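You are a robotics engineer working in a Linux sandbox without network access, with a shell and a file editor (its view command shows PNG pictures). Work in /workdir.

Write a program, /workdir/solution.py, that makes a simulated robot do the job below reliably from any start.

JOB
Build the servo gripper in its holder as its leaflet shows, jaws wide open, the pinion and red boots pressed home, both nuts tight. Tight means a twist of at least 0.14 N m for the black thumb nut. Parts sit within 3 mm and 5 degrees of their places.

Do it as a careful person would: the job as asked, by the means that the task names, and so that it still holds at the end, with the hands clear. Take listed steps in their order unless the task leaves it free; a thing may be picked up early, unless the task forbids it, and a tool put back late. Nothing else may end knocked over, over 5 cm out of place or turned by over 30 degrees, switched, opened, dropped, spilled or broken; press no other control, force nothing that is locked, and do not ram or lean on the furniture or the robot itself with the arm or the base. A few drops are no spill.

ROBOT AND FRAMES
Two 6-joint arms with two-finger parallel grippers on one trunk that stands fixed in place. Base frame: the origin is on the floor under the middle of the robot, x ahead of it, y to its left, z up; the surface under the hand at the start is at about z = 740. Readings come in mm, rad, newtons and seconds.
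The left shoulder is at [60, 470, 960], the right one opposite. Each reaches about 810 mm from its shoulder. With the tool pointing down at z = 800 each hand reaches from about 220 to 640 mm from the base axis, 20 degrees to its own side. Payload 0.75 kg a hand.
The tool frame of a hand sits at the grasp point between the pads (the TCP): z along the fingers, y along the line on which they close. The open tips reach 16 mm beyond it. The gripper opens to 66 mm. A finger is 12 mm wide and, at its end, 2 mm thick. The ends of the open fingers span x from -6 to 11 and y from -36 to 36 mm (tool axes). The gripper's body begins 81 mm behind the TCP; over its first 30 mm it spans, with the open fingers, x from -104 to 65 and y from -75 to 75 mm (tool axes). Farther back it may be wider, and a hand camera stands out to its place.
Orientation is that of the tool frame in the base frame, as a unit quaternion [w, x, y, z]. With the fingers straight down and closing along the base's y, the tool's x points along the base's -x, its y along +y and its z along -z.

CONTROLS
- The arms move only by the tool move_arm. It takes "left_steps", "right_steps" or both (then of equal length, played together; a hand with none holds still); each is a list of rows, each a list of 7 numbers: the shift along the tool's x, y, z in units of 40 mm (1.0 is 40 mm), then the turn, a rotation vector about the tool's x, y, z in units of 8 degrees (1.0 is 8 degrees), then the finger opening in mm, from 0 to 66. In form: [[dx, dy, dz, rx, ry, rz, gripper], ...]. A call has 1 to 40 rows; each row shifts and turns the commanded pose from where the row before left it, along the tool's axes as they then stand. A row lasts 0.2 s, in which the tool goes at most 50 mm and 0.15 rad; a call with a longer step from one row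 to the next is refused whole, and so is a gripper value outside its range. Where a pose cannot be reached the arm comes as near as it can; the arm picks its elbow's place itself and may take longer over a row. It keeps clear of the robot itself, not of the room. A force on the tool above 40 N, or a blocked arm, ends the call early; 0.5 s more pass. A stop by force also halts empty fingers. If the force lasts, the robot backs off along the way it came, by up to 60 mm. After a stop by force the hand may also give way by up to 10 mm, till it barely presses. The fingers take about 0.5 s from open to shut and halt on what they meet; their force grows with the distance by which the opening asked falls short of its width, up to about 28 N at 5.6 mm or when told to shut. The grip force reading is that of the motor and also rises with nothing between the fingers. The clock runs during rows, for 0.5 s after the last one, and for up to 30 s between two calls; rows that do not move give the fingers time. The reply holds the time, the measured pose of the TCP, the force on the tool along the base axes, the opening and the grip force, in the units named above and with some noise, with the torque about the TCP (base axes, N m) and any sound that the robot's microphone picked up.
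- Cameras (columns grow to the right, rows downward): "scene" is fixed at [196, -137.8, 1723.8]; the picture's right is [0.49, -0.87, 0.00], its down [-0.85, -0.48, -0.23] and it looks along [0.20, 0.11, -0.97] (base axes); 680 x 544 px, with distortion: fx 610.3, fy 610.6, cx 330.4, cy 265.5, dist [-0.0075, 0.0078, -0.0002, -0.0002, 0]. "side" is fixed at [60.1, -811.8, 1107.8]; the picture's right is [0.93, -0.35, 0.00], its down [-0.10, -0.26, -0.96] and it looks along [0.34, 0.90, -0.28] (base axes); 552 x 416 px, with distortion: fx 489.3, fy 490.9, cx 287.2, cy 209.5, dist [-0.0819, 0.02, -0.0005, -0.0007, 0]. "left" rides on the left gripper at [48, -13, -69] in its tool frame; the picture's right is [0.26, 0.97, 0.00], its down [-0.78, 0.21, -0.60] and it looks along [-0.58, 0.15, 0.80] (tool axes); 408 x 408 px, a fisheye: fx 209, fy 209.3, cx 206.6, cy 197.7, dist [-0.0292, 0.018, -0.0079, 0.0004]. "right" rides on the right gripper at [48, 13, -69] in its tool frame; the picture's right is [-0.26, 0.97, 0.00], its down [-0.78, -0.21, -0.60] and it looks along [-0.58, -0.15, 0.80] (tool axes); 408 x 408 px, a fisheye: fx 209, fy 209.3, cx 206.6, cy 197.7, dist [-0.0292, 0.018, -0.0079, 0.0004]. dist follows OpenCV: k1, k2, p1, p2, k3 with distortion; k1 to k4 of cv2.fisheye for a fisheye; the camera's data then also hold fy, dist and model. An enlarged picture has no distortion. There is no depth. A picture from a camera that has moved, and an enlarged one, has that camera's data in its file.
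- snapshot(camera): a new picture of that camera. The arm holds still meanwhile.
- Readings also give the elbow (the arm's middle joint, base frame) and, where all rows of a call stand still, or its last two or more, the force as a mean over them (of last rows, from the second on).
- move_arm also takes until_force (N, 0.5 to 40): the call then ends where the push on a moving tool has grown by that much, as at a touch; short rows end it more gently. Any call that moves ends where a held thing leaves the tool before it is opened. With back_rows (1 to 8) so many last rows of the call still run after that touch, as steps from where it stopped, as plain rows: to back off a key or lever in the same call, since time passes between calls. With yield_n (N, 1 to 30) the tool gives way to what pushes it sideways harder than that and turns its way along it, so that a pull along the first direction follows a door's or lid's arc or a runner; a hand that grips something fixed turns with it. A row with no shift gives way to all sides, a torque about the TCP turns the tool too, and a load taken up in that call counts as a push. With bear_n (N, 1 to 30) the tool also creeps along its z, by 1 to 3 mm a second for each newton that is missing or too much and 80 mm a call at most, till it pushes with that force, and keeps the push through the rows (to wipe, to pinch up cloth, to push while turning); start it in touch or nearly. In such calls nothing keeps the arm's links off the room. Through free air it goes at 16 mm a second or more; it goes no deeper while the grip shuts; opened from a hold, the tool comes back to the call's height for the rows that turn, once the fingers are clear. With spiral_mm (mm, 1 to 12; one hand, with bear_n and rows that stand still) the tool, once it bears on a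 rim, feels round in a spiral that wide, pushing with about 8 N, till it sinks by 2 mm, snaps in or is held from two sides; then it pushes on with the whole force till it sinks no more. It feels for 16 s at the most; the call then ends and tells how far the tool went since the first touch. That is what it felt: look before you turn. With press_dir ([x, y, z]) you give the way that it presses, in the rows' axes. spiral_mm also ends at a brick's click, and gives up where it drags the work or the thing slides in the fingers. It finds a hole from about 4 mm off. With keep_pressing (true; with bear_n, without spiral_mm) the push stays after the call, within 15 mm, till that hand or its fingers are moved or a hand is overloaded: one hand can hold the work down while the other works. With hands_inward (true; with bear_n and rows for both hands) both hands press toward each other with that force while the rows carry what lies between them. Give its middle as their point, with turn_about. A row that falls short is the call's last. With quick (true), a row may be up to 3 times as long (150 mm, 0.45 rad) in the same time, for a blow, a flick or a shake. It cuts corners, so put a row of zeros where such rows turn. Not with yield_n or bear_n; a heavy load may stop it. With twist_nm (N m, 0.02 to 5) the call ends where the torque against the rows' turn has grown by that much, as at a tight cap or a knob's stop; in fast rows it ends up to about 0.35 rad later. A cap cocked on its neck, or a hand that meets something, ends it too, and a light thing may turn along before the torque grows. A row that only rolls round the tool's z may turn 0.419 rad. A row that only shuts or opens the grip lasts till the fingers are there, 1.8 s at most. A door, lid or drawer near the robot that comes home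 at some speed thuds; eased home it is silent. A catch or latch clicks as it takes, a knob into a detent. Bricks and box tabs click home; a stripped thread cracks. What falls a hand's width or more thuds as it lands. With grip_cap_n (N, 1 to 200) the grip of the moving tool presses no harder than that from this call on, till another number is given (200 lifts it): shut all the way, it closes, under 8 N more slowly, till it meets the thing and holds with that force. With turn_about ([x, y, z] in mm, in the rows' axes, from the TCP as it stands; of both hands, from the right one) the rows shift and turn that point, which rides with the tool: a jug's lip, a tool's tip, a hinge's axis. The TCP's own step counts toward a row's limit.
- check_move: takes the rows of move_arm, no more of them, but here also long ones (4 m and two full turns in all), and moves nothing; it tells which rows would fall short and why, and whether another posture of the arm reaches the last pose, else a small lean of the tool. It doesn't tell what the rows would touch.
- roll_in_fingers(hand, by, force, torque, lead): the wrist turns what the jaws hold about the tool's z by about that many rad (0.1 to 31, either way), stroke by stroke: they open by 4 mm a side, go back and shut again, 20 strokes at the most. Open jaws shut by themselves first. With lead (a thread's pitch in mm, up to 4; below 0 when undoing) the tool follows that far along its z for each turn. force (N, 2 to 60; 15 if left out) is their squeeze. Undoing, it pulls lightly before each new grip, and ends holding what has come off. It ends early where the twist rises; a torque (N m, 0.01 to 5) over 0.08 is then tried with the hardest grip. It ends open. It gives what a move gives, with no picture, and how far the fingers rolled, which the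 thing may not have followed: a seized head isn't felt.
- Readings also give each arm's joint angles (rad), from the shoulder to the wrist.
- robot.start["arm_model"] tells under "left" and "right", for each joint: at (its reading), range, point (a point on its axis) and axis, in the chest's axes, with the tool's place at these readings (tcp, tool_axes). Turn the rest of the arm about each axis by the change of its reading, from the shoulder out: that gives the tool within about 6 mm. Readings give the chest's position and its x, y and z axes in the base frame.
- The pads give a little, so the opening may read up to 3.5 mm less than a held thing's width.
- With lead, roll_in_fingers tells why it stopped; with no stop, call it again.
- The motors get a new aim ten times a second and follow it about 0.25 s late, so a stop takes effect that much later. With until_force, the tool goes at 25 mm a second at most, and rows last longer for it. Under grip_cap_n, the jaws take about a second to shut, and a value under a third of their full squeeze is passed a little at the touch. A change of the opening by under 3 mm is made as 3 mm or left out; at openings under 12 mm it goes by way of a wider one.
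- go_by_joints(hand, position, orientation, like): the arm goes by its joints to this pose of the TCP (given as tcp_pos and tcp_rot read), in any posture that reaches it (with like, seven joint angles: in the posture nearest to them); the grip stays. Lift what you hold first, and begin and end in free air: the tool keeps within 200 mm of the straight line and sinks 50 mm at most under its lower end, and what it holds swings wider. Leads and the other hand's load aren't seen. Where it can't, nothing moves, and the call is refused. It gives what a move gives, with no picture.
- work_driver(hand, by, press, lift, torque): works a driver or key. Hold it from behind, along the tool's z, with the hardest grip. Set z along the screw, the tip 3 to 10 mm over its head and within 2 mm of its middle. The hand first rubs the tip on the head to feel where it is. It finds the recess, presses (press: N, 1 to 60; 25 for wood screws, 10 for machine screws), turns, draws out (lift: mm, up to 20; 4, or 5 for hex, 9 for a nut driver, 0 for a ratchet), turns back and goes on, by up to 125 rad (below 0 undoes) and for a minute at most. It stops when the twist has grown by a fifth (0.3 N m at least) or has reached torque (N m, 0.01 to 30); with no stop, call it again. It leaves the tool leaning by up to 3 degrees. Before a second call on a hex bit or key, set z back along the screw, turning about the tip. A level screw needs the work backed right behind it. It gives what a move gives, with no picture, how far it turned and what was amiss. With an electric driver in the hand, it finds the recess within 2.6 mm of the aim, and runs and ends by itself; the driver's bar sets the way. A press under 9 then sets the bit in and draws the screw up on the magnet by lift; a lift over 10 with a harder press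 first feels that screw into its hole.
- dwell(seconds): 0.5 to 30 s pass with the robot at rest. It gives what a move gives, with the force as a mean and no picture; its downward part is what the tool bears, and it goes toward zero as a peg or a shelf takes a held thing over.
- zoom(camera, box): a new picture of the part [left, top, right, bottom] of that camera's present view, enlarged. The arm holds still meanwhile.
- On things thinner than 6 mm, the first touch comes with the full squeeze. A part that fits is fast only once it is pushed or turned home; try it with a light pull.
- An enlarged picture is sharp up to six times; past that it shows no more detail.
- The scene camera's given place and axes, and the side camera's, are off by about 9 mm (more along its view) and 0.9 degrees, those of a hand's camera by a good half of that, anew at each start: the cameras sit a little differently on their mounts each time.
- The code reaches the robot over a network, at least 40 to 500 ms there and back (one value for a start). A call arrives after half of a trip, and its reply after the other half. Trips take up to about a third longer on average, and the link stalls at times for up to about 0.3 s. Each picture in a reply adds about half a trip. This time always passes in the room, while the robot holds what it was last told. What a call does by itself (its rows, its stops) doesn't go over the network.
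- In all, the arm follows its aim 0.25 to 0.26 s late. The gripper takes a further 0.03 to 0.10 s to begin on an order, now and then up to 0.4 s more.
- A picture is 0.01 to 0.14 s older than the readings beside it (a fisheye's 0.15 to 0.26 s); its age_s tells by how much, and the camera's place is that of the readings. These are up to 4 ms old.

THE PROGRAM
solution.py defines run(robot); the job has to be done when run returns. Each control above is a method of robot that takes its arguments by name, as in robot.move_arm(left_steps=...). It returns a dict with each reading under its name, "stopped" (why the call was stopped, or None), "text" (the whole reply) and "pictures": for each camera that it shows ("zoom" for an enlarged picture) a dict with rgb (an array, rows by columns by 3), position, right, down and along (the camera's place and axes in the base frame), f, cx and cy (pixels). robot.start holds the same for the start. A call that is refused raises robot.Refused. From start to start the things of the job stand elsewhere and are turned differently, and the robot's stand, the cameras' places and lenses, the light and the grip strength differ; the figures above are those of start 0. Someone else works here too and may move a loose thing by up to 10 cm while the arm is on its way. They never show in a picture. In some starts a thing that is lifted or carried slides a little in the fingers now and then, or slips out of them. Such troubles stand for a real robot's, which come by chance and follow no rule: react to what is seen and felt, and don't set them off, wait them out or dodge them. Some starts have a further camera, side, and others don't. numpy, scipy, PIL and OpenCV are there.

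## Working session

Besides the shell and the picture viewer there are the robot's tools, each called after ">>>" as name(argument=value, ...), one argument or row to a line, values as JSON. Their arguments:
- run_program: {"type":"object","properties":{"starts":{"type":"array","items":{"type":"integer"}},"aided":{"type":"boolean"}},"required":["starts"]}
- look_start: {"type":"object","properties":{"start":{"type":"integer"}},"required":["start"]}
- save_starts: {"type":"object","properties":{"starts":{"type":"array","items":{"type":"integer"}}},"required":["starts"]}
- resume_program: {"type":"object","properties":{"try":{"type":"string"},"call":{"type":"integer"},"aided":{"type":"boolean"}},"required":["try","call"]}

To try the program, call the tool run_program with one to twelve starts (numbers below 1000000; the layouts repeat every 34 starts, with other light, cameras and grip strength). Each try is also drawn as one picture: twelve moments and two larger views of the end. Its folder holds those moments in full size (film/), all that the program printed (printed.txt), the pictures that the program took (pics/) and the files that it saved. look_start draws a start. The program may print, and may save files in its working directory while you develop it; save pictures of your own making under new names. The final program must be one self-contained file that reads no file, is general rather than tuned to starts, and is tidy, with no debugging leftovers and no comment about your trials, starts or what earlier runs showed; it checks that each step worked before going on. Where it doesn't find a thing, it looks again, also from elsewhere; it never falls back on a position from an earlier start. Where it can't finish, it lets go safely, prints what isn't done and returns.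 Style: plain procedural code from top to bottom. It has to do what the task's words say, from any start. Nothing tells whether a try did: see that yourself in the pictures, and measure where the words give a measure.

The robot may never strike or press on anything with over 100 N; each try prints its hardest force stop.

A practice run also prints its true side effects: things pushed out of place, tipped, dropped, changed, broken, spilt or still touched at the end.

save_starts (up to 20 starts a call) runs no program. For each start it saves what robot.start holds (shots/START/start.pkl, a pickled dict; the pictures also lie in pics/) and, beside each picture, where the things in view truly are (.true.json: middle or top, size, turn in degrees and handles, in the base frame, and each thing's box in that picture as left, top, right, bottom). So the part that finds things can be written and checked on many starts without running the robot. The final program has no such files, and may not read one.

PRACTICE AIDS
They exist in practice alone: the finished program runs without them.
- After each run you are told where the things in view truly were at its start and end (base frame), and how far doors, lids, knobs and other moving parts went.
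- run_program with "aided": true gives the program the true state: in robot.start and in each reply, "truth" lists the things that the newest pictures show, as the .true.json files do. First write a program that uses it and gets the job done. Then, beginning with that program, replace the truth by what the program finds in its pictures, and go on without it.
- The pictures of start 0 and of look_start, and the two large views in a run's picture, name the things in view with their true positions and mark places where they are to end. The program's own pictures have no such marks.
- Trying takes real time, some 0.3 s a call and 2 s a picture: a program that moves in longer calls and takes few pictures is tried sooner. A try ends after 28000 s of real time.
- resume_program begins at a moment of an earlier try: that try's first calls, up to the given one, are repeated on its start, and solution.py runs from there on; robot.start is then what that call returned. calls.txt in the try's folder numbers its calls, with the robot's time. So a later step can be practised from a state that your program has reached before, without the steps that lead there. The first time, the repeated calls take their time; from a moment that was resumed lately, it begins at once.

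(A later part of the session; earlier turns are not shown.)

```bash
cd /workdir && cat src/h_planning.py
```

```text
# ---------------------------------------------------------------------------
# Planning: which hand takes a part, and how, so that it can also build it in
# ---------------------------------------------------------------------------

# For each kind: the turns about its z that leave it the same, and the ways that it can be set down (as it comes, first).
SYMMETRY = {"holder": 1, "servo": 1, "plate": 2, "pinion": 24, "rack": 1, "cover": 2, "nut": 24, "boot": 2}
RESTS = {kind: [np.eye(4)] for kind in SYMMETRY}
RESTS["servo"] += [turn_x(np.pi / 2), turn_x(-np.pi / 2)]
RESTS["pinion"] += [turn_y(33 * DEG)]
RESTS["rack"] += [turn_x(-18 * DEG)]
RESTS["nut"] += [turn_y(55 * DEG), turn_y(105 * DEG)]
RESTS["boot"] = [turn_y(-np.pi / 2), turn_x(np.pi / 2), np.eye(4)]

APPROACH_GAP, TIGHT_GAP, RELEASE_GAP = 6.0, 3.5, 3.0
TIGHT_COST, DETOUR_COST, FAILURE_COST = 4.0, 4.0, 3.0
LIMIT_MARGINS = np.array([0.16, 0.045, 0.16, 0.16, 0.16, 0.16])

# How far ahead of the shoulder the wrist and the hand keep clear of the robot's body.
WRIST_AHEAD, HAND_AHEAD = 160.0, 100.0

# Where the fingertips may take a part to build it in: x, y, the z of their lowest corner,
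# the heading across the closing line, the width, and a cost.
HOLDS = {
    "servo": [(x, 0, 25, 0, 20, 0.04 * abs(x)) for x in (-8, 0, 10)] + [(0, 0, 29.5, 90, 40, 2.0)],
    "plate": [(x, 0, 6.2, 0, 49.2, 0.04 * x) for x in (21, 30)] + [(48.2, 0, 5.5, 90, 3.5, 3.5)]
             + [(0, STUD_Y, 5.5, heading, 16, 2 + abs(heading - 90) / 25) for heading in (70, 90, 110)],
    "pinion": [(0, 0, 15, 0, 12, 0)],
    "rack": [(0, 0, 23, 0, 16, 0), (0, 0, 23, 90, 12, 0.2), (0, 0, 36, 0, 16, 1), (0, 0, 36, 90, 12, 1.2)],
    "cover": [(0, y, 2.2, 90, 36, 0.04 * y) for y in (0, 12, 20, 27)],
    "nut": [(0, 0, 7, 0, 21.4, 0)],
    "boot": [(0, 0, 10, 0, 22.5, 0), (0, 0, 10, 90, 18.5, 0.3)],
}

# Where a part may be pinched from any side just to move it: the point, the closing axis and the width.
PINCHES = {
    "servo": [((0, 0, 34), "x", 40), ((0, 0, 11), "x", 40), ((0, 0, 17), "y", 20), ((8, 0, 17), "z", 35)],
    "plate": [((42, y, 2), "z", 4) for y in (-33, 33)] + [((25, 37, 2), "z", 4), ((-25, 37, 2), "z", 4)],
    "pinion": [((0, 0, 19), "y", 12), ((0, 0, 8), "y", 25), ((0, 0, 12.5), "z", 25)],
    "rack": [((0, 0, z), axis, width) for z in (25, 42) for axis, width in (("x", 12), ("y", 16))]
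            + [((-25, 16, 4), "y", 9), ((-25, 16, 4), "z", 8)],
    "cover": [((0, y, 4), "x", 36) for y in (0, 25)] + [((11, 15, 4), "z", 8), ((0, 36, 4), "z", 8)],
    "nut": [((0, 0, 11), "y", 21.4), ((0, 0, 1.3), "y", 13.5), ((0, 0, 8), "z", 16)],
    "boot": [((0, 0, 12), "x", 18.5), ((0, 0, 12), "y", 22.5), ((0, 0, 12), "z", 23.7)],
}
CLOSING_ALONG = {"x": turn_z(np.pi / 2), "y": np.eye(4), "z": turn_x(np.pi / 2)}


def grasps_in(frame, holds, leans, use="build"):
    """Poses of the tool in the part's frame, each with the width that it grips, a cost and its use."""
    grasps = []
    for x, y, z, heading, width, cost in holds:
        for lean in leans * DEG:
            place = frame @ shift(x, y, z + np.cos(lean) + 5.1 * abs(np.sin(lean)))
            for flipped in (False, True):
                pose = place @ tool_along(heading * DEG, lean, flipped) @ shift(-TIP)
                grasps.append({"pose": pose, "width": width, "cost": cost + (lean / 0.7) ** 2, "use": use})
    return grasps


def askew_grasps(frame, x, z, length, width):
    """Grasps at any heading on a box, which may turn as they shut."""
    holds = [(x, 0, z, a, width * abs(np.cos(a * DEG)) + length * abs(np.sin(a * DEG)), 3.0)
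             for a in range(0, 180, 10) if a % 90]
    return grasps_in(frame, holds, np.arange(-50, 51, 10), "askew")


def clearance(bodies, points, enough):
    """The least distance of the points from the bodies, up to what is enough."""
    least = enough
    for shape, pose in bodies:
        own = (points - pose[:3, 3]) @ pose[:3, :3]
        near = np.all((own > shape["low"] - enough) & (own < shape["high"] + enough), axis=1)
        if near.any():
            least = min(least, depth_outside(shape["solids"], own[near]).min())
    return least


def shuts_freely(kind, grasp):
    """Whether the fingers meet the part with their pads first."""
    return all(clearance([(SHAPES[kind], inverse(grasp["pose"]))], finger_points(grasp["width"] + 2 * gap), 2) > least
               for gap, least in ((1, -0.3), (2.5, 0.5), (4, 1.2), (APPROACH_GAP, 1.2)))


def grasps_for(kind):
    grasps = grasps_in(np.eye(4), HOLDS[kind], np.arange(0 if SYMMETRY[kind] > 2 else -70, 71, 5))
    for (point, axis, width), angle, roll in itertools.product(PINCHES[kind], np.arange(0, 360, 10) * DEG, (0, np.pi)):
        pose = shift(point) @ CLOSING_ALONG[axis] @ turn_y(angle) @ turn_z(roll) @ shift(2 * UP - TIP)
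        grasps.append({"pose": pose, "width": width, "cost": 1.5, "use": "move"})
    if kind == "boot":
        grasps += askew_grasps(turn_y(np.pi / 2), -12, -3, 23.7, 22.5)
    if kind == "rack":
        grasps += askew_grasps(np.eye(4), 0, 36, 12, 16)
    return [grasp for grasp in grasps if shuts_freely(kind, grasp)]


GRASPS = {kind: grasps_for(kind) for kind in HOLDS}
TURNS = {kind: np.array([turn_z(2 * np.pi * k / count) for k in range(count)]) for kind, count in SYMMETRY.items()}


def posture_cost(arm, pose, lenient=False):
    """How near a pose, or each of an array of them, takes the arm to its limits; infinite beyond them."""
    joints, wrist = joints_for(arm, pose), wrist_of(arm, pose)
    reach, bend = np.linalg.norm(wrist, axis=-1), joints[..., 4]
    room = (np.minimum(joints - arm["limits"][:, 0], arm["limits"][:, 1] - joints) / LIMIT_MARGINS).min(axis=-1)
    hand = (pose[..., 0, :3] @ HAND_CORNERS.T).min(axis=-1) + pose[..., 0, 3] - arm["shoulder"][0]
    from_body = np.minimum(wrist[..., 0] - WRIST_AHEAD, hand - HAND_AHEAD)
    works = (room > 0.2) & (reach < UPPER_ARM + FOREARM - 1) & (from_body > -15)
    if not lenient:
        works &= (room > 1) & (reach < SAFE_REACH + 6) & (from_body > 0) & (bend > 0.25) & (np.abs(joints[..., 3]) < 1.8)
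    excess = np.maximum([(reach - 550) / 28, (0.6 - bend) / 0.3, (3 - room) / 1.5, (25 - from_body) / 20], 0)
    return np.where(works, np.sum(excess ** 2, axis=0), np.inf)


def obstacles(work, but=None, fixtures=True):
    """Everything that stands on the table, as bodies in the room."""
    return placed(holder_pose(work), built_bodies(work, but)) + loose_bodies(work, but) + (work["fixtures"] if fixtures else [])


def swept(points, heights):
    return np.vstack([points + height * UP for height in heights])


def crowding_cost(work, bodies, own, pose, opening):
    """How near the hand comes to things on its way down to the pose; infinite where it would touch."""
    over_table = apply(pose, HAND_CORNERS)[:, 2].min() - table_height(work)
    if over_table < 10 or abs(pose[2, 1]) > 0.75:
        return np.inf
    fingers = swept(apply(pose, finger_points(opening)), (0, 5, 11, 25))
    if fingers[:, 2].min() < table_height(work) + 0.5 or clearance([own], fingers, 2) < 1.2:
        return np.inf
    finger_room = clearance(bodies, fingers, 5)
    hand_room = clearance(bodies + [own], swept(apply(pose, HAND_POINTS), (0, 30)), 25) if finger_room > 0.9 else 0
    if hand_room < 9:
        return np.inf
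    return (((25 - hand_room) / 12) ** 2 + ((5 - finger_room) / 3.5) ** 2
            + (max(60 - over_table, 0) / 35) ** 2 + (pose[2, 1] / 0.3) ** 2)


def best_hold(work, arm, kind, pose, grasp, bodies, gap, lenient=False):
    """The cheapest way to hold a part at a pose by a grasp: its cost, and the pose as it is then turned.

    Lenient, it gives the least bad one where a planned hold has just ceased to work.
    """
    turned = pose @ TURNS[kind]
    tools = turned @ grasp["pose"]
    costs, best = posture_cost(arm, tools, lenient), (np.inf, pose)
    for failed in work["failed"]:
        if failed["kind"] == kind and failed["hand"] == arm["hand"]:
            costs += FAILURE_COST * np.all(np.abs(tools - failed["tool"]) < [0.3, 0.3, 0.3, 15], axis=(1, 2))
    for k in np.argsort(costs):
        if costs[k] >= best[0]:
            break
        crowding = crowding_cost(work, bodies, (SHAPES[kind], pose), tools[k], grasp["width"] + 2 * gap)
        cost = costs[k] + (min(crowding, 30) if lenient else crowding)
        best = (cost, turned[k]) if cost < best[0] else best
    return best


def centre_of(kind):
    return (SHAPES[kind]["low"] + SHAPES[kind]["high"]) / 2


def middle_of(kind, pose):
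    return apply(pose, centre_of(kind))


def apart(kind, pose, other):
    """The shift and the turn from one pose of a part to another, as small as its symmetry lets them be."""
    turned = inverse(pose) @ other @ TURNS[kind]
    return to_six(turned[np.argmax(np.trace(turned, axis1=1, axis2=2))])


def resting(work, kind, pose):
    """The pose, moved up or down onto the table."""
    return lifted(pose, table_height(work) - apply(pose, SHAPES[kind]["corners"])[:, 2].min())


def laid_flat(work, kind, pose):
    """The pose, set level on the table if it nearly lies so on one of its sides; else None."""
    normals = hull_planes(apply(pose, SHAPES[kind]["corners"]))[:, :3]
    own_axes = np.vstack([pose[:3, :3].T, -pose[:3, :3].T])
    for sides in (own_axes, normals):
        down = sides[np.argmin(sides[:, 2])]
        level = about(shift(middle_of(kind, pose)), turn(np.cross(UP, down))) @ pose
        if down[2] < -np.cos(6 * DEG) and abs(resting(work, kind, level)[2, 3] - level[2, 3]) < 3.5:
            return resting(work, kind, level)
    return None


def lying_at(work, kind, place, rests, step):
    """Poses of a part that rests with its middle over a place, turned by every step of so many degrees."""
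    poses = []
    for rest in rests:
        period = 360 / SYMMETRY[kind] if abs(rest[2, 2]) > 0.99 else 360
        for angle in np.arange(0, period if period > 30 else 1, step) * DEG:
            poses.append(resting(work, kind, shift(*place[:2], 0) @ turn_z(angle) @ rest @ shift(-centre_of(kind))))
    return poses


def free_places(work, part):
    """Patches of the mat that have room for the part, the best first."""
    bodies, corners = obstacles(work, but=part), SHAPES[part["kind"]]["corners"] - centre_of(part["kind"])
    radius = max(np.linalg.norm(apply(rest, corners)[:, :2], axis=1).max() for rest in RESTS[part["kind"]])
    places = []
    for x, y in itertools.product(np.arange(*REACHED[:2], 15), np.arange(*REACHED[2:], 15)):
        if mat_room(work, x, y) > radius + 8 and all(np.hypot(x - a, y - b) > 45 for a, b in work["shunned"]):
            column = np.array([[x, y, table_height(work) + z] for z in (3, 12)])
            room = clearance(bodies, column, radius + 35) - radius
            places += [(0.08 * np.hypot(x - 340, y) - room, x, y)] if room > 10 else []
    chosen = []
    for _, x, y in sorted(places):
        if len(chosen) < 12 and all(np.hypot(x - a, y - b) > 50 for a, b in chosen):
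            chosen.append((x, y))
    return chosen


def hold_costs(work, part, pose, gap, uses, lenient=False):
    """For each arm in turn, the cost of each grasp with the part at a pose."""
    bodies = obstacles(work, but=part)
    costs = np.array([best_hold(work, arm, part["kind"], pose, grasp, bodies, gap, lenient)[0] if grasp["use"] in uses else np.inf
                      for arm in work["arms"].values() for grasp in GRASPS[part["kind"]]])
    return np.where(costs < 29, costs, np.inf)


def pick_costs(work, part):
    """The hold costs of a part where it lies; where it is hard to get at, also with less room than is usual."""
    as_it_came = abs((part["pose"] @ inverse(RESTS[part["kind"]][0]))[2, 2]) > 0.99
    uses = ("build", "move", "askew") if as_it_came else ("build", "move")
    costs = hold_costs(work, part, part["pose"], APPROACH_GAP, uses)
    if costs.min() > TIGHT_COST + 1:
        costs = np.minimum(costs, hold_costs(work, part, part["pose"], TIGHT_GAP, uses, lenient=True) + TIGHT_COST)
    return costs


def rests_for(work, part):
    """The ways to set a part down: those of its kind, and as it lies."""
    flat, rests = laid_flat(work, part["kind"], part["pose"]), RESTS[part["kind"]]
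    if flat is None or any(flat[2, :3] @ rest[2, :3] > 0.99 for rest in rests):
        return rests
    return [*rests, shift(-flat[:3, 3]) @ flat]


def spot_costs(work, part):
    """Poses in which to set the part down, and for each the hold costs as if nothing stood near it."""
    kind, grasps = part["kind"], GRASPS[part["kind"]]
    tools = TURNS[kind][:, None] @ np.array([grasp["pose"] for grasp in grasps])
    places, spots, costs = free_places(work, part), [], []
    for index, rest in enumerate(rests_for(work, part)):
        own = (SHAPES[kind], resting(work, kind, rest))
        alone = np.array([[crowding_cost(work, [], own, own[1] @ tool, grasp["width"] + 2 * APPROACH_GAP)
                           for tool, grasp in zip(row, grasps)] for row in tools]) + 2.0 * (index > 0)
        works = alone < np.inf
        for spot in (spot for place in places for spot in lying_at(work, kind, place, [rest], 30)):
            each = np.array([alone] * len(HANDS))
            each[:, works] += [posture_cost(arm, spot @ tools[works]) for arm in work["arms"].values()]
            spots.append(spot)
            costs.append(each.min(axis=1).ravel())
    return spots, np.array(costs)


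def cheapest_route(at_part, at_spots, at_seat, for_moving):
    """The cost of the cheapest way to the seat, its first hold, and its pairs of spot and hold on the way."""
    holding, lying = [at_seat], []
    for _ in range(3):
        lying.append((at_spots + holding[-1]).min(axis=1))
        holding.append((at_spots + lying[-1][:, None]).min(axis=0) + for_moving)
    totals = at_part + np.array(holding)
    stops, first = np.unravel_index(np.argmin(totals), totals.shape)
    route, hold = [], first
    for left in reversed(range(stops)):
        spot = np.argmin(at_spots[:, hold] + lying[left])
        route.append((spot, hold))
        hold = np.argmin(at_spots[spot] + holding[left])
        route.append((spot, hold))
    return totals.min(), first, route


def plan(work, part, seat, detour=False):
    """The next move of a part: cost, arm, grasp and the spot to set it down (None: its seat). None if there is no way."""
    holds = list(itertools.product(work["arms"].values(), GRASPS[part["kind"]]))
    own = np.array([grasp["cost"] for _, grasp in holds])
    at_part, at_seat = pick_costs(work, part), hold_costs(work, part, seat, RELEASE_GAP, ("build",)) + own
    if at_seat.min() == np.inf:
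        at_seat = hold_costs(work, part, seat, RELEASE_GAP, ("build",), lenient=True) + own
    direct = at_part + at_seat + 100 * detour
    best = (direct.min(), *holds[np.argmin(direct)], None)
    if at_seat.min() + DETOUR_COST < best[0] and at_part.min() < np.inf:
        spots, at_spots = spot_costs(work, part)
        bodies, checked = obstacles(work, but=part), set()
        for _ in range(300 if spots else 0):
            cost, first, route = cheapest_route(at_part, at_spots, at_seat, DETOUR_COST + own / 2)
            if detour and not route:
                at_seat = np.where(np.arange(len(holds)) == first, np.inf, at_seat)
                continue
            if cost >= best[0] - 0.7:
                break
            for spot, hold in set(route) - checked:
                arm, grasp = holds[hold]
                more = max(best_hold(work, arm, part["kind"], spots[spot], grasp, bodies, APPROACH_GAP)[0] - at_spots[spot, hold], 0)
                at_spots[spot, hold] += more
                cost += more
            checked |= set(route)
            if cost < best[0]:
                best = (cost, *holds[first], spots[route[0][0]])
                legs = len(route) // 2  #D
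    note("plan", part["kind"], "part %.1f seat %.1f direct %.1f best %.1f" % (at_part.min(), at_seat.min(), direct.min(), best[0]), best[1]["hand"], best[2]["use"], describe(best[2]), None if best[3] is None else (legs, six(best[3])))  #D
    return best if best[0] < 100 else None
```

```bash
cd /workdir && cat src/i_survey.py
```

```text
# ---------------------------------------------------------------------------
# Finding things on the table by their colours and outlines
# ---------------------------------------------------------------------------

# Logarithms of red over green, blue over green and brightness, each against the green mat's.
TONES = {"mat": (0, 0, 0), "shade": (0, 0, -0.45), "board": (-0.35, -0.12, -0.35), "tape": (0.3, -0.62, 0.05),
         "blue": (-0.28, 0.66, -0.5), "yellow": (0.35, -1.1, -0.05), "orange": (0.65, -0.52, -0.33), "red": (1.2, 0, -0.55),
         "black": (0.08, 0.04, -1.1), "dark": (0.13, 0.1, -0.55), "grey": (0.15, 0.12, -0.1), "white": (0.17, 0.08, 0.35)}
MAT = ["mat", "shade"]
COLOURS = {"holder": ["white", "grey", "dark", "black"], "servo": ["black", "dark"], "plate": ["blue"], "pinion": ["orange"],
           "rack": ["white", "grey"], "cover": ["yellow", "tape"], "nut": ["black", "dark"], "boot": ["red"]}
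REACHED = (200, 800, -420, 420)
MAP_STEP = 2.0

# The share of a kind's edges that a picture has to show; a nut's knurled rim is not in its shape.
EDGES_NEEDED = {kind: 0.33 for kind in SHAPES} | {"nut": 0.22}

# Views of the holder that show up an arm's offsets: lean, swing and roll of the tool in degrees, and distance.
CALIBRATION_VIEWS = [(10, 0, 0, 125), (20, 35, 60, 105), (40, 20, 140, 115), (15, -20, 20, 90),
                     (25, -35, -65, 110), (35, -10, -140, 90)]


def viewing_pose(work, arm, target, lean, swing, roll, distance):
    """A pose in free air with the target ahead of the fingers; it leans as much more as the reach needs."""
    heading = np.arctan2(*(target - arm["shoulder"])[1::-1])
    for more in range(0, 60, 5):
        pose = tool_along(heading + swing * DEG * (1 - more / 80), (lean + more) * DEG) @ turn_z(roll * DEG)
        pose = shift(target) @ pose @ shift(15, 0, -distance)
        pose = lifted(pose, max(0.0, travel_height(work) + 12 - lowest_point(arm, pose)))
        if posture_cost(arm, pose) < 3:
            return pose
    return None


def go_and_look(work, target, swing, distance):
    """Bring the nearer hand to where it sees the target. Gives its camera, or None."""
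    for arm in sorted(work["arms"].values(), key=lambda arm: np.linalg.norm(target - arm["shoulder"])):
        for lean in (25, 5):
            pose = viewing_pose(work, arm, target, lean, swing, 0, distance)
            if pose is not None:
                make_room(work, arm)
                travel(work, arm, pose, WIDE_OPEN)
                return arm["hand"]
    return None


def calibrate(work, arm):
    """Learn the offsets of an arm's joints and camera. Tells whether enough views were good."""
    make_room(work, arm)
    surprises, fingers = [], False
    for angles in CALIBRATION_VIEWS:
        pose = viewing_pose(work, arm, apply(holder_pose(work), [0, 0, 35]), *angles)
        if pose is None:
            continue
        travel(work, arm, pose, WIDE_OPEN)
        fingers = fingers or look_at_fingers(work, arm)
        fit = look_at_housing(work, arm["hand"])
        surprises += [fit["surprise"]] if fit["good"] else []
    note("calibrated", arm["hand"], len(surprises), known(work, arm["hand"] + " base"), known(work, "holder"), known(work, arm["hand"] + " joints") / DEG, six(from_six(known(work, arm["hand"]))))  #D
    if not fingers or len(surprises) < 4:
        return False
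    arm["looseness"] = np.clip(arm["looseness"] * np.sqrt(np.mean(surprises[1:]) / 3), 0.7, 5)
    note("looseness", arm["looseness"])  #D
    return True


def mark_colours(view):
    """Give each pixel of a view the name of the nearest tone."""
    rgb = view["rgb"] + 4
    green = (rgb[..., 1] > 1.08 * rgb[..., 0]) & (rgb[..., 1] > 1.04 * rgb[..., 2]) & (rgb[..., 1] > 60)
    logs = np.log(rgb / (np.median(rgb[green], axis=0) if green.mean() > 0.02 else rgb.mean() * np.array([0.93, 1.12, 0.96])))
    tones = np.dstack([logs[..., 0] - logs[..., 1], logs[..., 2] - logs[..., 1], logs.mean(axis=2)])
    view["colours"] = np.argmin([np.sum(((tones - tone) * [1, 1, 0.35]) ** 2, axis=2) for tone in TONES.values()], axis=0)
    return view


def coloured(view, names):
    return np.isin(view["colours"], [list(TONES).index(name) for name in names])


def without(view, mask):
    """The view with bare mat in place of what the mask covers."""
    return dict(view, colours=np.where(mask, list(TONES).index("mat"), view["colours"]))


def on_level(view, camera, pixel, height):
    """The point of the room at that height which a pixel shows."""
    ray = camera[:3, :3] @ [*((pixel - view["centre"]) / view["f"]), 1]
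    return camera[:3, 3] + ray * (height - camera[2, 3]) / ray[2]


def paint(image, view, bodies, corner=(0, 0), scale=1.0):
    """Fill the outlines of bodies that are given in the camera's frame."""
    for shape, pose in bodies:
        for corners in shape["pieces"]:
            pixels = (project(view, apply(pose, corners)) - corner) * scale
            cv2.fillConvexPoly(image, cv2.convexHull(np.round(np.clip(pixels, -3000, 3000) * 16).astype(np.int32)), 1, shift=4)
    return image


def covered_by(work, view, bodies, grow=0):
    """The pixels of a view that bodies of the room cover, and so many more all round."""
    mask = paint(np.zeros(view["rgb"].shape[:2], np.uint8), view, placed(inverse(true_camera(work, view)), bodies))
    return cv2.dilate(mask, np.ones((2 * grow + 1,) * 2)) > 0


def shapes_of(kind):
    return [SHAPES["holder"], SHAPES["housing"]] if kind == "holder" else [SHAPES[kind]]


def scan(work, view, kind, poses, radius, grain):
    """Slide each pose by up to radius mm to where its outline is full of the kind's colour and stands free.

    The poses share one middle. Gives pairs of score and pose, the best first.
    """
    camera, middle = true_camera(work, view), middle_of(kind, poses[0])
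    to_camera = inverse(camera)
    seen = apply(to_camera, middle)
    if seen[2] < 40:
        return []
    scale = seen[2] / view["f"] / grain
    half = int((max(np.linalg.norm(shape["corners"] - centre_of(kind), axis=1).max() for shape in shapes_of(kind)) * 1.2 + 6) / grain)
    span = int(radius / grain)
    grid = np.dstack(np.meshgrid(*[np.arange(-half - span, half + span + 1) / scale] * 2)) + project(view, seen)
    inside = np.all((grid >= 0) & (grid < view["size"]), axis=2)
    own, other = (sample(mask.astype(np.float32), grid) * inside for mask in (coloured(view, COLOURS[kind]), ~coloured(view, MAT)))
    if own.sum() * grain ** 2 < 100:
        return []
    around, matches = (0.7 * own + 0.3 * other).astype(np.float32), []
    for pose in poses:
        mask = paint(np.zeros((2 * half + 1,) * 2, np.float32), view, [(shape, to_camera @ pose) for shape in shapes_of(kind)],
                     project(view, seen) - half / scale, scale)
        ring = cv2.dilate(mask, np.ones((int(10 / grain) | 1,) * 2)) - mask
        score = (cv2.matchTemplate(own.astype(np.float32), mask / (mask.sum() + 1), cv2.TM_CCORR)
                 - cv2.matchTemplate(around, ring / (ring.sum() + 1), cv2.TM_CCORR))
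        _, best, _, place = cv2.minMaxLoc(score)
        target = on_level(view, camera, project(view, seen) + (np.array(place) - span) / scale, middle[2])
        matches.append((best, shift(target - middle) @ pose))
    return sorted(matches, key=lambda match: -match[0])


def candidates(work, view, kind, centre, radius):
    """The likeliest places of a kind within the radius of the centre, short of the leaflet with its pictures."""
    matches, count = [], int(np.ceil(radius / 55))
    for offset in itertools.product((np.arange(count) - (count - 1) / 2) * 110, repeat=2):
        if np.hypot(*offset) < radius + 40 and centre[0] + offset[0] < work["leaflet"] + 40:
            matches += scan(work, view, kind, lying_at(work, kind, centre[:2] + offset, RESTS[kind][:1], 15), 80, 2.0)[:1]
    chosen = []
    for score, pose in sorted(matches, key=lambda match: -match[0]):
        middle = middle_of(kind, pose)
        in_range = np.hypot(*(middle - centre)[:2]) < radius and middle[0] < work["leaflet"]
        if in_range and all(np.linalg.norm(middle - other) > 20 for _, other in chosen):
            chosen.append((score, middle))
    note("candidates", kind, [("%.2f" % s, p[:2].round()) for s, p in chosen[:4]])  #D
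    return [middle for score, middle in chosen[:3] if score > max(0.12, chosen[0][0] - 0.25)]


def any_side_down(kind):
    """Turns that put each side of a part, and each direction in between, downward."""
    turns = []
    for tilt in np.arange(0, 181, 15 if SYMMETRY[kind] > 2 else 22.5) * DEG:
        count = 1 if SYMMETRY[kind] > 2 or np.sin(tilt) < 0.1 else 4 * int(1.3 + 3 * np.sin(tilt)) // SYMMETRY[kind]
        turns += [turn_y(tilt) @ turn_z(2 * np.pi * k / count / SYMMETRY[kind]) for k in range(count)]
    return turns


def marks_seen(view, bodies, screens):
    """How much of the marks on the bodies a view shows; that tells their ends apart."""
    edges = seen_edges(view, [(dict(shape, edges=shape["marks"], rounds=[]), pose) for shape, pose in bodies], screens)
    return match_edges(view, *edge_pixels(view, edges), 1.5)[1].mean() if len(edges) > 5 else 0.0


def close_view(work, camera, kind, middles):
    """An enlarged picture that holds a thing of that kind at any of these places, and the camera's pose for it."""
    reach = np.linalg.norm(SHAPES[kind]["high"] - SHAPES[kind]["low"]) / 2 + 22
    view = take_view(work, camera, np.vstack([middle + reach * np.vstack([np.eye(3), -np.eye(3)]) for middle in middles]), 0)
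    return dict(view, eye=true_camera(work, view), screens=hand_screens(work, view))


def fit_guess(view, kind, guess, bodies, starts=None):
    """Refine a guess of a thing's pose by a view, and add to its score how well it fits."""
    to_camera, pivot = inverse(view["eye"]), shift(middle_of(kind, guess["pose"]))
    own, screens = [(shape, to_camera @ guess["pose"]) for shape in shapes_of(kind)], view["screens"] + placed(to_camera, bodies)
    if starts:
        fit = locate(view, own, to_camera @ pivot, guess["doubt"], screens, [about(to_camera, start) for start in starts], 4.0, 2)
    else:
        fit = fit_edges(view, own, to_camera @ pivot, guess["doubt"], screens)
    score = (fit["found"] + 0.4 * marks_seen(view, placed(fit["motion"], own), screens)) * min(1.0, fit["count"] / 40)
    return {"pose": about(pivot, from_six(fit["six"])) @ guess["pose"], "score": guess["score"] + score,
            "doubt": np.linalg.inv(np.linalg.inv(guess["doubt"]) + fit["information"]) + spread(1.0, 1.5)}


def fit_matches(view, kind, matches, most, degrees):
    """Guesses of a thing's pose, from so many of the best matches that are turned differently."""
    guesses, tried = [], []
    for score, pose in sorted(matches, key=lambda match: -match[0] - 0.05 * (np.abs(match[1][2, :3]).max() > 0.99)):
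        if len(tried) < most and all(np.linalg.norm(apart(kind, pose, other)[3:]) > 25 * DEG for other in tried):
            tried.append(pose)
            guesses.append(fit_guess(view, kind, {"pose": pose, "doubt": spread([2.5, 2.5, 1.5], degrees), "score": score}, []))
    return guesses


def examine(work, camera, kind, middle, tumbled):
    """Look closely at what may be a thing of that kind. Gives guesses of its pose, the best first.

    One that has not tumbled lies on the table as it came.
    """
    make_room(work, work["arms"].get(camera))
    view = mark_colours(close_view(work, camera, kind, [middle]))
    matches = scan(work, view, kind, lying_at(work, kind, middle, RESTS[kind][:1], 7.5), 24 if tumbled else 14, 0.8)
    guesses = fit_matches(view, kind, matches, 5, [0.3, 0.3, 5])
    if tumbled:
        poses = lying_at(work, kind, middle, any_side_down(kind), 15)
        matches = scan(work, view, kind, poses, 24, 1.2)
        if np.linalg.norm((middle - holder_pose(work)[:3, 3])[:2]) < 120:
            rise_by = shift((view["eye"][:3, 3] - middle) * 55 / (view["eye"][2, 3] - middle[2]))
            matches += scan(work, view, kind, [rise_by @ pose for pose in poses], 24, 1.2)
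        guesses += fit_matches(view, kind, matches, 36, 10)
    guesses.sort(key=lambda guess: -guess["score"])
    note("examine", kind, tumbled, [("%.2f" % g["score"], six(g["pose"])) for g in guesses[:3]])  #D
    if guesses: sketch(view, "examine %s %.2f" % (kind, guesses[0]["score"]), [(shape, inverse(view["eye"]) @ guesses[0]["pose"]) for shape in shapes_of(kind)])  #D
    return [dict(guess, view=view) for guess in guesses]


def cross_examine(work, part, guesses, tumbled):
    """Choose among guesses of a part's pose, and find how high it lies, by two views of a hand. Gives the pose, or None."""
    kind, bodies = part["kind"], obstacles(work, but=part, fixtures=False)
    first, middle = guesses[0]["view"], middle_of(kind, guesses[0]["pose"])
    ray = (first["eye"][:3, 3] - middle) / (first["eye"][2, 3] - middle[2])
    top = travel_height(work) + 10 if np.linalg.norm((middle - holder_pose(work)[:3, 3])[:2]) < 120 else table_height(work) + 40
    ends = [middle + ray * (height - middle[2]) for height in (table_height(work), top)]
    views = []
    for swing in (-40, 40):
        camera = go_and_look(work, np.mean(ends, axis=0), swing, 105)
        views += [close_view(work, camera, kind, ends)] if camera else []
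    results = []
    for guess in guesses[:12]:
        low = resting(work, kind, guess["pose"])[2, 3] - guess["pose"][2, 3]
        heights = np.arange(low, top - middle_of(kind, guess["pose"])[2], 6) if tumbled else [low]
        along = np.concatenate([ray, np.zeros(3)]) * (40 if tumbled else 1)
        trials = []
        for order in itertools.permutations(views):
            trial = dict(guess, doubt=guess["doubt"] + np.outer(along, along))
            for view in order:
                starts = [shift(ray * height) for height in heights] if view is order[0] else None
                trial = fit_guess(view, kind, trial, bodies, starts)
            trials.append(trial)
        for trial in trials:
            sunk = resting(work, kind, trial["pose"])[2, 3] - trial["pose"][2, 3]
            trial["score"] -= 0.15 * max(sunk - 2.5, 0)
        results.append(max(trials, key=lambda trial: trial["score"]))
    results.sort(key=lambda result: -result["score"])
    note("cross", kind, len(views), [("%.2f" % g["score"], six(g["pose"])) for g in results[:3]], truth(kind))  #D
    for view in [first] + views: sketch(view, "cross %s %.2f" % (kind, results[0]["score"]), [(SHAPES[kind], inverse(view["eye"]) @ results[0]["pose"])])  #D
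    if DEV["sketch"]: pickle.dump((dict(work, robot=None), part, guesses, views, tumbled), open("dbg/cross_%d.pkl" % DEV["n"], "wb")) if tumbled else None  #D
    return results[0]["pose"] if results[0]["score"] > 0.7 + 0.65 * len(views) else None


def search(work, view, part, centre, radius, tumbled):
    """The pose of a missing part within the radius of the centre, or None."""
    kind = part["kind"]
    places = [examine(work, view["camera"], kind, middle, tumbled) for middle in candidates(work, view, kind, centre, radius)]
    guesses = max([guesses for guesses in places if guesses], key=lambda guesses: guesses[0]["score"], default=[{"score": 0}])
    if guesses[0]["score"] < (0.5 if tumbled else 1.2):
        return None
    pose = cross_examine(work, part, guesses, tumbled) if tumbled or kind == "boot" else guesses[0]["pose"]
    flat = None if pose is None else laid_flat(work, kind, pose)
    return pose if flat is None else flat


def look_at_part(work, camera, part, mm, degrees):
    """Find a loose part about where it is thought to lie. Gives how far it was from there, or None."""
    kind, flat = part["kind"], laid_flat(work, part["kind"], part["pose"])
    pose = part["pose"] if flat is None else flat
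    view = take_view(work, camera, apply(pose, SHAPES[kind]["corners"]), 4 + 2 * mm)
    middle = shift(middle_of(kind, pose))
    screens = hand_screens(work, view) + placed(inverse(true_camera(work, view)), obstacles(work, but=part, fixtures=False))
    doubt = spread(min(mm, 2.5), min(degrees, 5)) if flat is None else spread([mm, mm, 0.8], [0.3, 0.3, degrees])
    fit = refine(work, view, [(SHAPES[kind], inverse(middle) @ pose)],
                 lambda estimate: inverse(true_camera(work, view, estimate)) @ middle, doubt, screens, EDGES_NEEDED[kind])
    if not fit["good"]:
        return None
    eye = true_camera(work, view)
    seen = eye @ fit["seen"]
    if flat is not None:
        seen = shift(on_level(view, eye, project(view, fit["seen"][:3, 3]), middle[2, 3])) @ turn_z(yaw_of(seen))
    note("part", kind, flat is not None, six(inverse(middle) @ seen))  #D
    part["pose"] = seen @ inverse(middle) @ pose
    return np.linalg.norm(to_six(inverse(middle) @ seen) * [1, 1, 1, 20, 20, 20])


def overview(work):
    """The scene camera's whole view, with the arms out of it."""
    make_room(work)
    return mark_colours(take_view(work, "scene"))


def find_holder(work):
    """Tells whether the holder with its housing was found."""
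    view = overview(work)
    for middle in candidates(work, view, "holder", np.array([520, 0, 0]), 320):
        for guess in examine(work, "scene", "holder", middle, False)[:1]:
            if guess["score"] > 1.0:
                work["estimate"][UNKNOWNS["holder"]] = [*guess["pose"][:2, 3], TABLE_HEIGHT, yaw_of(guess["pose"])]
                if look_at_housing(work, "scene")["good"]:
                    return True
    return False


def solid_body(corners):
    corners = np.asarray(corners, float)
    return make_shape([{"corners": corners, "edges": segment(corners[0], corners[1])}]), np.eye(4)


def from_above(work, view, names):
    """For a grid over the table: where a view shows these colours."""
    x0, x1, y0, y1 = REACHED
    x, y = np.meshgrid(np.arange(x0, x1, MAP_STEP), np.arange(y0, y1, MAP_STEP), indexing="ij")
    pixels = project(view, apply(inverse(true_camera(work, view)), np.dstack([x, y, 0 * x + table_height(work)])))
    return (sample(coloured(view, names).astype(np.float32), pixels) > 0.5) & np.all((pixels >= 0) & (pixels < view["size"]), axis=2)


def leaflet_foot(work, view):
    """How far ahead the leaflet stands on the table, behind the holder."""
    sheet = cv2.morphologyEx(np.uint8(from_above(work, view, ["white"])), cv2.MORPH_OPEN, np.ones((14, 14)))
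    x = REACHED[0] + MAP_STEP * np.nonzero(sheet)[0]
    x = x[x > known(work, "holder")[0] + 90]
    return np.percentile(x, 1) if len(x) > 300 else np.inf


def map_table(work, view):
    """From a view without the kit: the free mat, and what else stands there as rough solids."""
    (x0, _, y0, y1), table = REACHED, table_height(work)
    shown, mat, yellow, white = (from_above(work, view, names) for names in (TONES, MAT, ["yellow", "tape"], ["white"]))
    tape = cv2.dilate(yellow.astype(np.uint8), np.ones((3, 3))) > cv2.morphologyEx(np.uint8(~mat), cv2.MORPH_OPEN, np.ones((9, 9)))
    taken = cv2.morphologyEx(np.uint8(~(mat | tape) | ~shown), cv2.MORPH_OPEN, np.ones((3, 3)))
    work["mat room"] = cv2.distanceTransform(np.pad(1 - taken, 1), cv2.DIST_L2, 5)[1:-1, 1:-1] * MAP_STEP
    top = cv2.convexHull(np.argwhere(work["mat room"] > 12)[:, ::-1].astype(np.int32))
    taken *= cv2.fillConvexPoly(np.zeros_like(taken), top, 1)
    work["fixtures"] = []
    for contour in cv2.findContours(taken, cv2.RETR_EXTERNAL, cv2.CHAIN_APPROX_NONE)[0]:
        blob = cv2.drawContours(np.zeros_like(taken), [contour], -1, 1, -1)
        width = 2 * MAP_STEP * cv2.distanceTransform(blob, cv2.DIST_L2, 5).max()
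        is_label = width < 32 and white[blob > 0].mean() > 0.3 and blob.sum() * MAP_STEP ** 2 > 2.5 * width ** 2
        if width > 10 and not is_label and white[blob > 0].sum() * MAP_STEP ** 2 < 8000:
            polygon = cv2.boxPoints(cv2.minAreaRect(contour))[:, ::-1] * MAP_STEP + [x0, y0]
            work["fixtures"].append(solid_body(raised(polygon, table, table + min(85, 1.6 * width))))
    if work["leaflet"] < np.inf:
        profile = ((0, 0), (90, 0), (90, 280))
        work["fixtures"].append(solid_body([[work["leaflet"] + back, y, table + up] for y in (y0, y1) for back, up in profile]))
    if DEV["sketch"]: cv2.imwrite("dbg/map_%d.png" % DEV["n"], np.uint8(np.dstack([taken * 255, np.minimum(work["mat room"] * 4, 255), white * 255]))[::-1, ::-1])  #D
    note("fixtures", work["leaflet"], [((s["low"] + s["high"])[:2] / 2 - known(work, "holder")[:2]).round() for s, _ in work["fixtures"] if s["high"][1] > known(work, "holder")[1] - 225])  #D


def mat_room(work, x, y):
    """How far a place is from the mat's edge and from things that are not of the kit."""
    row, column = int((x - REACHED[0]) / MAP_STEP), int((y - REACHED[2]) / MAP_STEP)
    rows, columns = work["mat room"].shape
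    return work["mat room"][row, column] if 0 <= row < rows and 0 <= column < columns else 0.0


def changes(picture, before):
    """Where a picture differs from an earlier one of the same camera."""
    ratio = np.log((picture + 12) / (before + 12))
    differs = np.abs(ratio - np.median(ratio, axis=(0, 1))).max(axis=2) > 0.14
    return cv2.dilate(cv2.morphologyEx(np.uint8(differs), cv2.MORPH_OPEN, np.ones((3, 3))), np.ones((3, 3))) > 0


def last_seen(part):
    return part["last"] if part["pose"] is None else part["pose"]


def lose(part):
    """The part is not where it was thought to be, and may lie any way up."""
    part.update(state="loose", pose=None, last=last_seen(part))


def find_part(work, view, changed, part):
    """The pose of a missing part: where the table has changed, else anywhere on it, else from the hands."""
    kind, centre = part["kind"], holder_pose(work)[:3, 3]
    known_bodies, pose = obstacles(work, fixtures=False), None
    if part["last"] is not None:
        alike = [body for body in known_bodies if any(body[0] is SHAPES[other] for other in HOLDS if COLOURS[other] == COLOURS[kind])]
        likely = (changed | covered_by(work, view, [(SHAPES[kind], part["last"])], 5)) & ~covered_by(work, view, alike, 1)
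        pose = search(work, without(view, ~likely), part, centre, 380, True)
    if pose is None:
        pose = search(work, without(view, covered_by(work, view, known_bodies, 2)), part, centre, 380, False)
    for offset in ((90, 0), (0, 120), (0, -120), (-150, 90), (-150, -110)):
        camera = go_and_look(work, centre + [*offset, 0], 0, 170) if pose is None else None
        if camera:
            near = mark_colours(take_view(work, camera))
            hidden = known_bodies + placed(true_camera(work, near), hand_screens(work, near))
            pose = search(work, without(near, covered_by(work, near, hidden, 3)), part, centre + [*offset, 0], 150, True)
    return pose


def survey(work):
    """Look the table over, and find each loose part that is not where it was. Gives the scene camera's picture."""
    view = overview(work)
    look_at_housing(work, "scene")
    work["leaflet"] = leaflet_foot(work, view)
    changed = changes(view["rgb"], view["rgb"] if work["before"] is None else work["before"])
    loose = [part for part in work["parts"] if part["state"] == "loose"]
    for part in loose:
        if part["pose"] is not None and changed[covered_by(work, view, [(SHAPES[part["kind"]], part["pose"])])].mean() > 0.15:
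            if look_at_part(work, "scene", part, 1.5, 2) is None:
                lose(part)
    for part in loose:
        if part["pose"] is None:
            part["pose"] = find_part(work, view, changed, part)
    map_table(work, without(view, covered_by(work, view, obstacles(work, fixtures=False), 2)))
    return view["rgb"]
```

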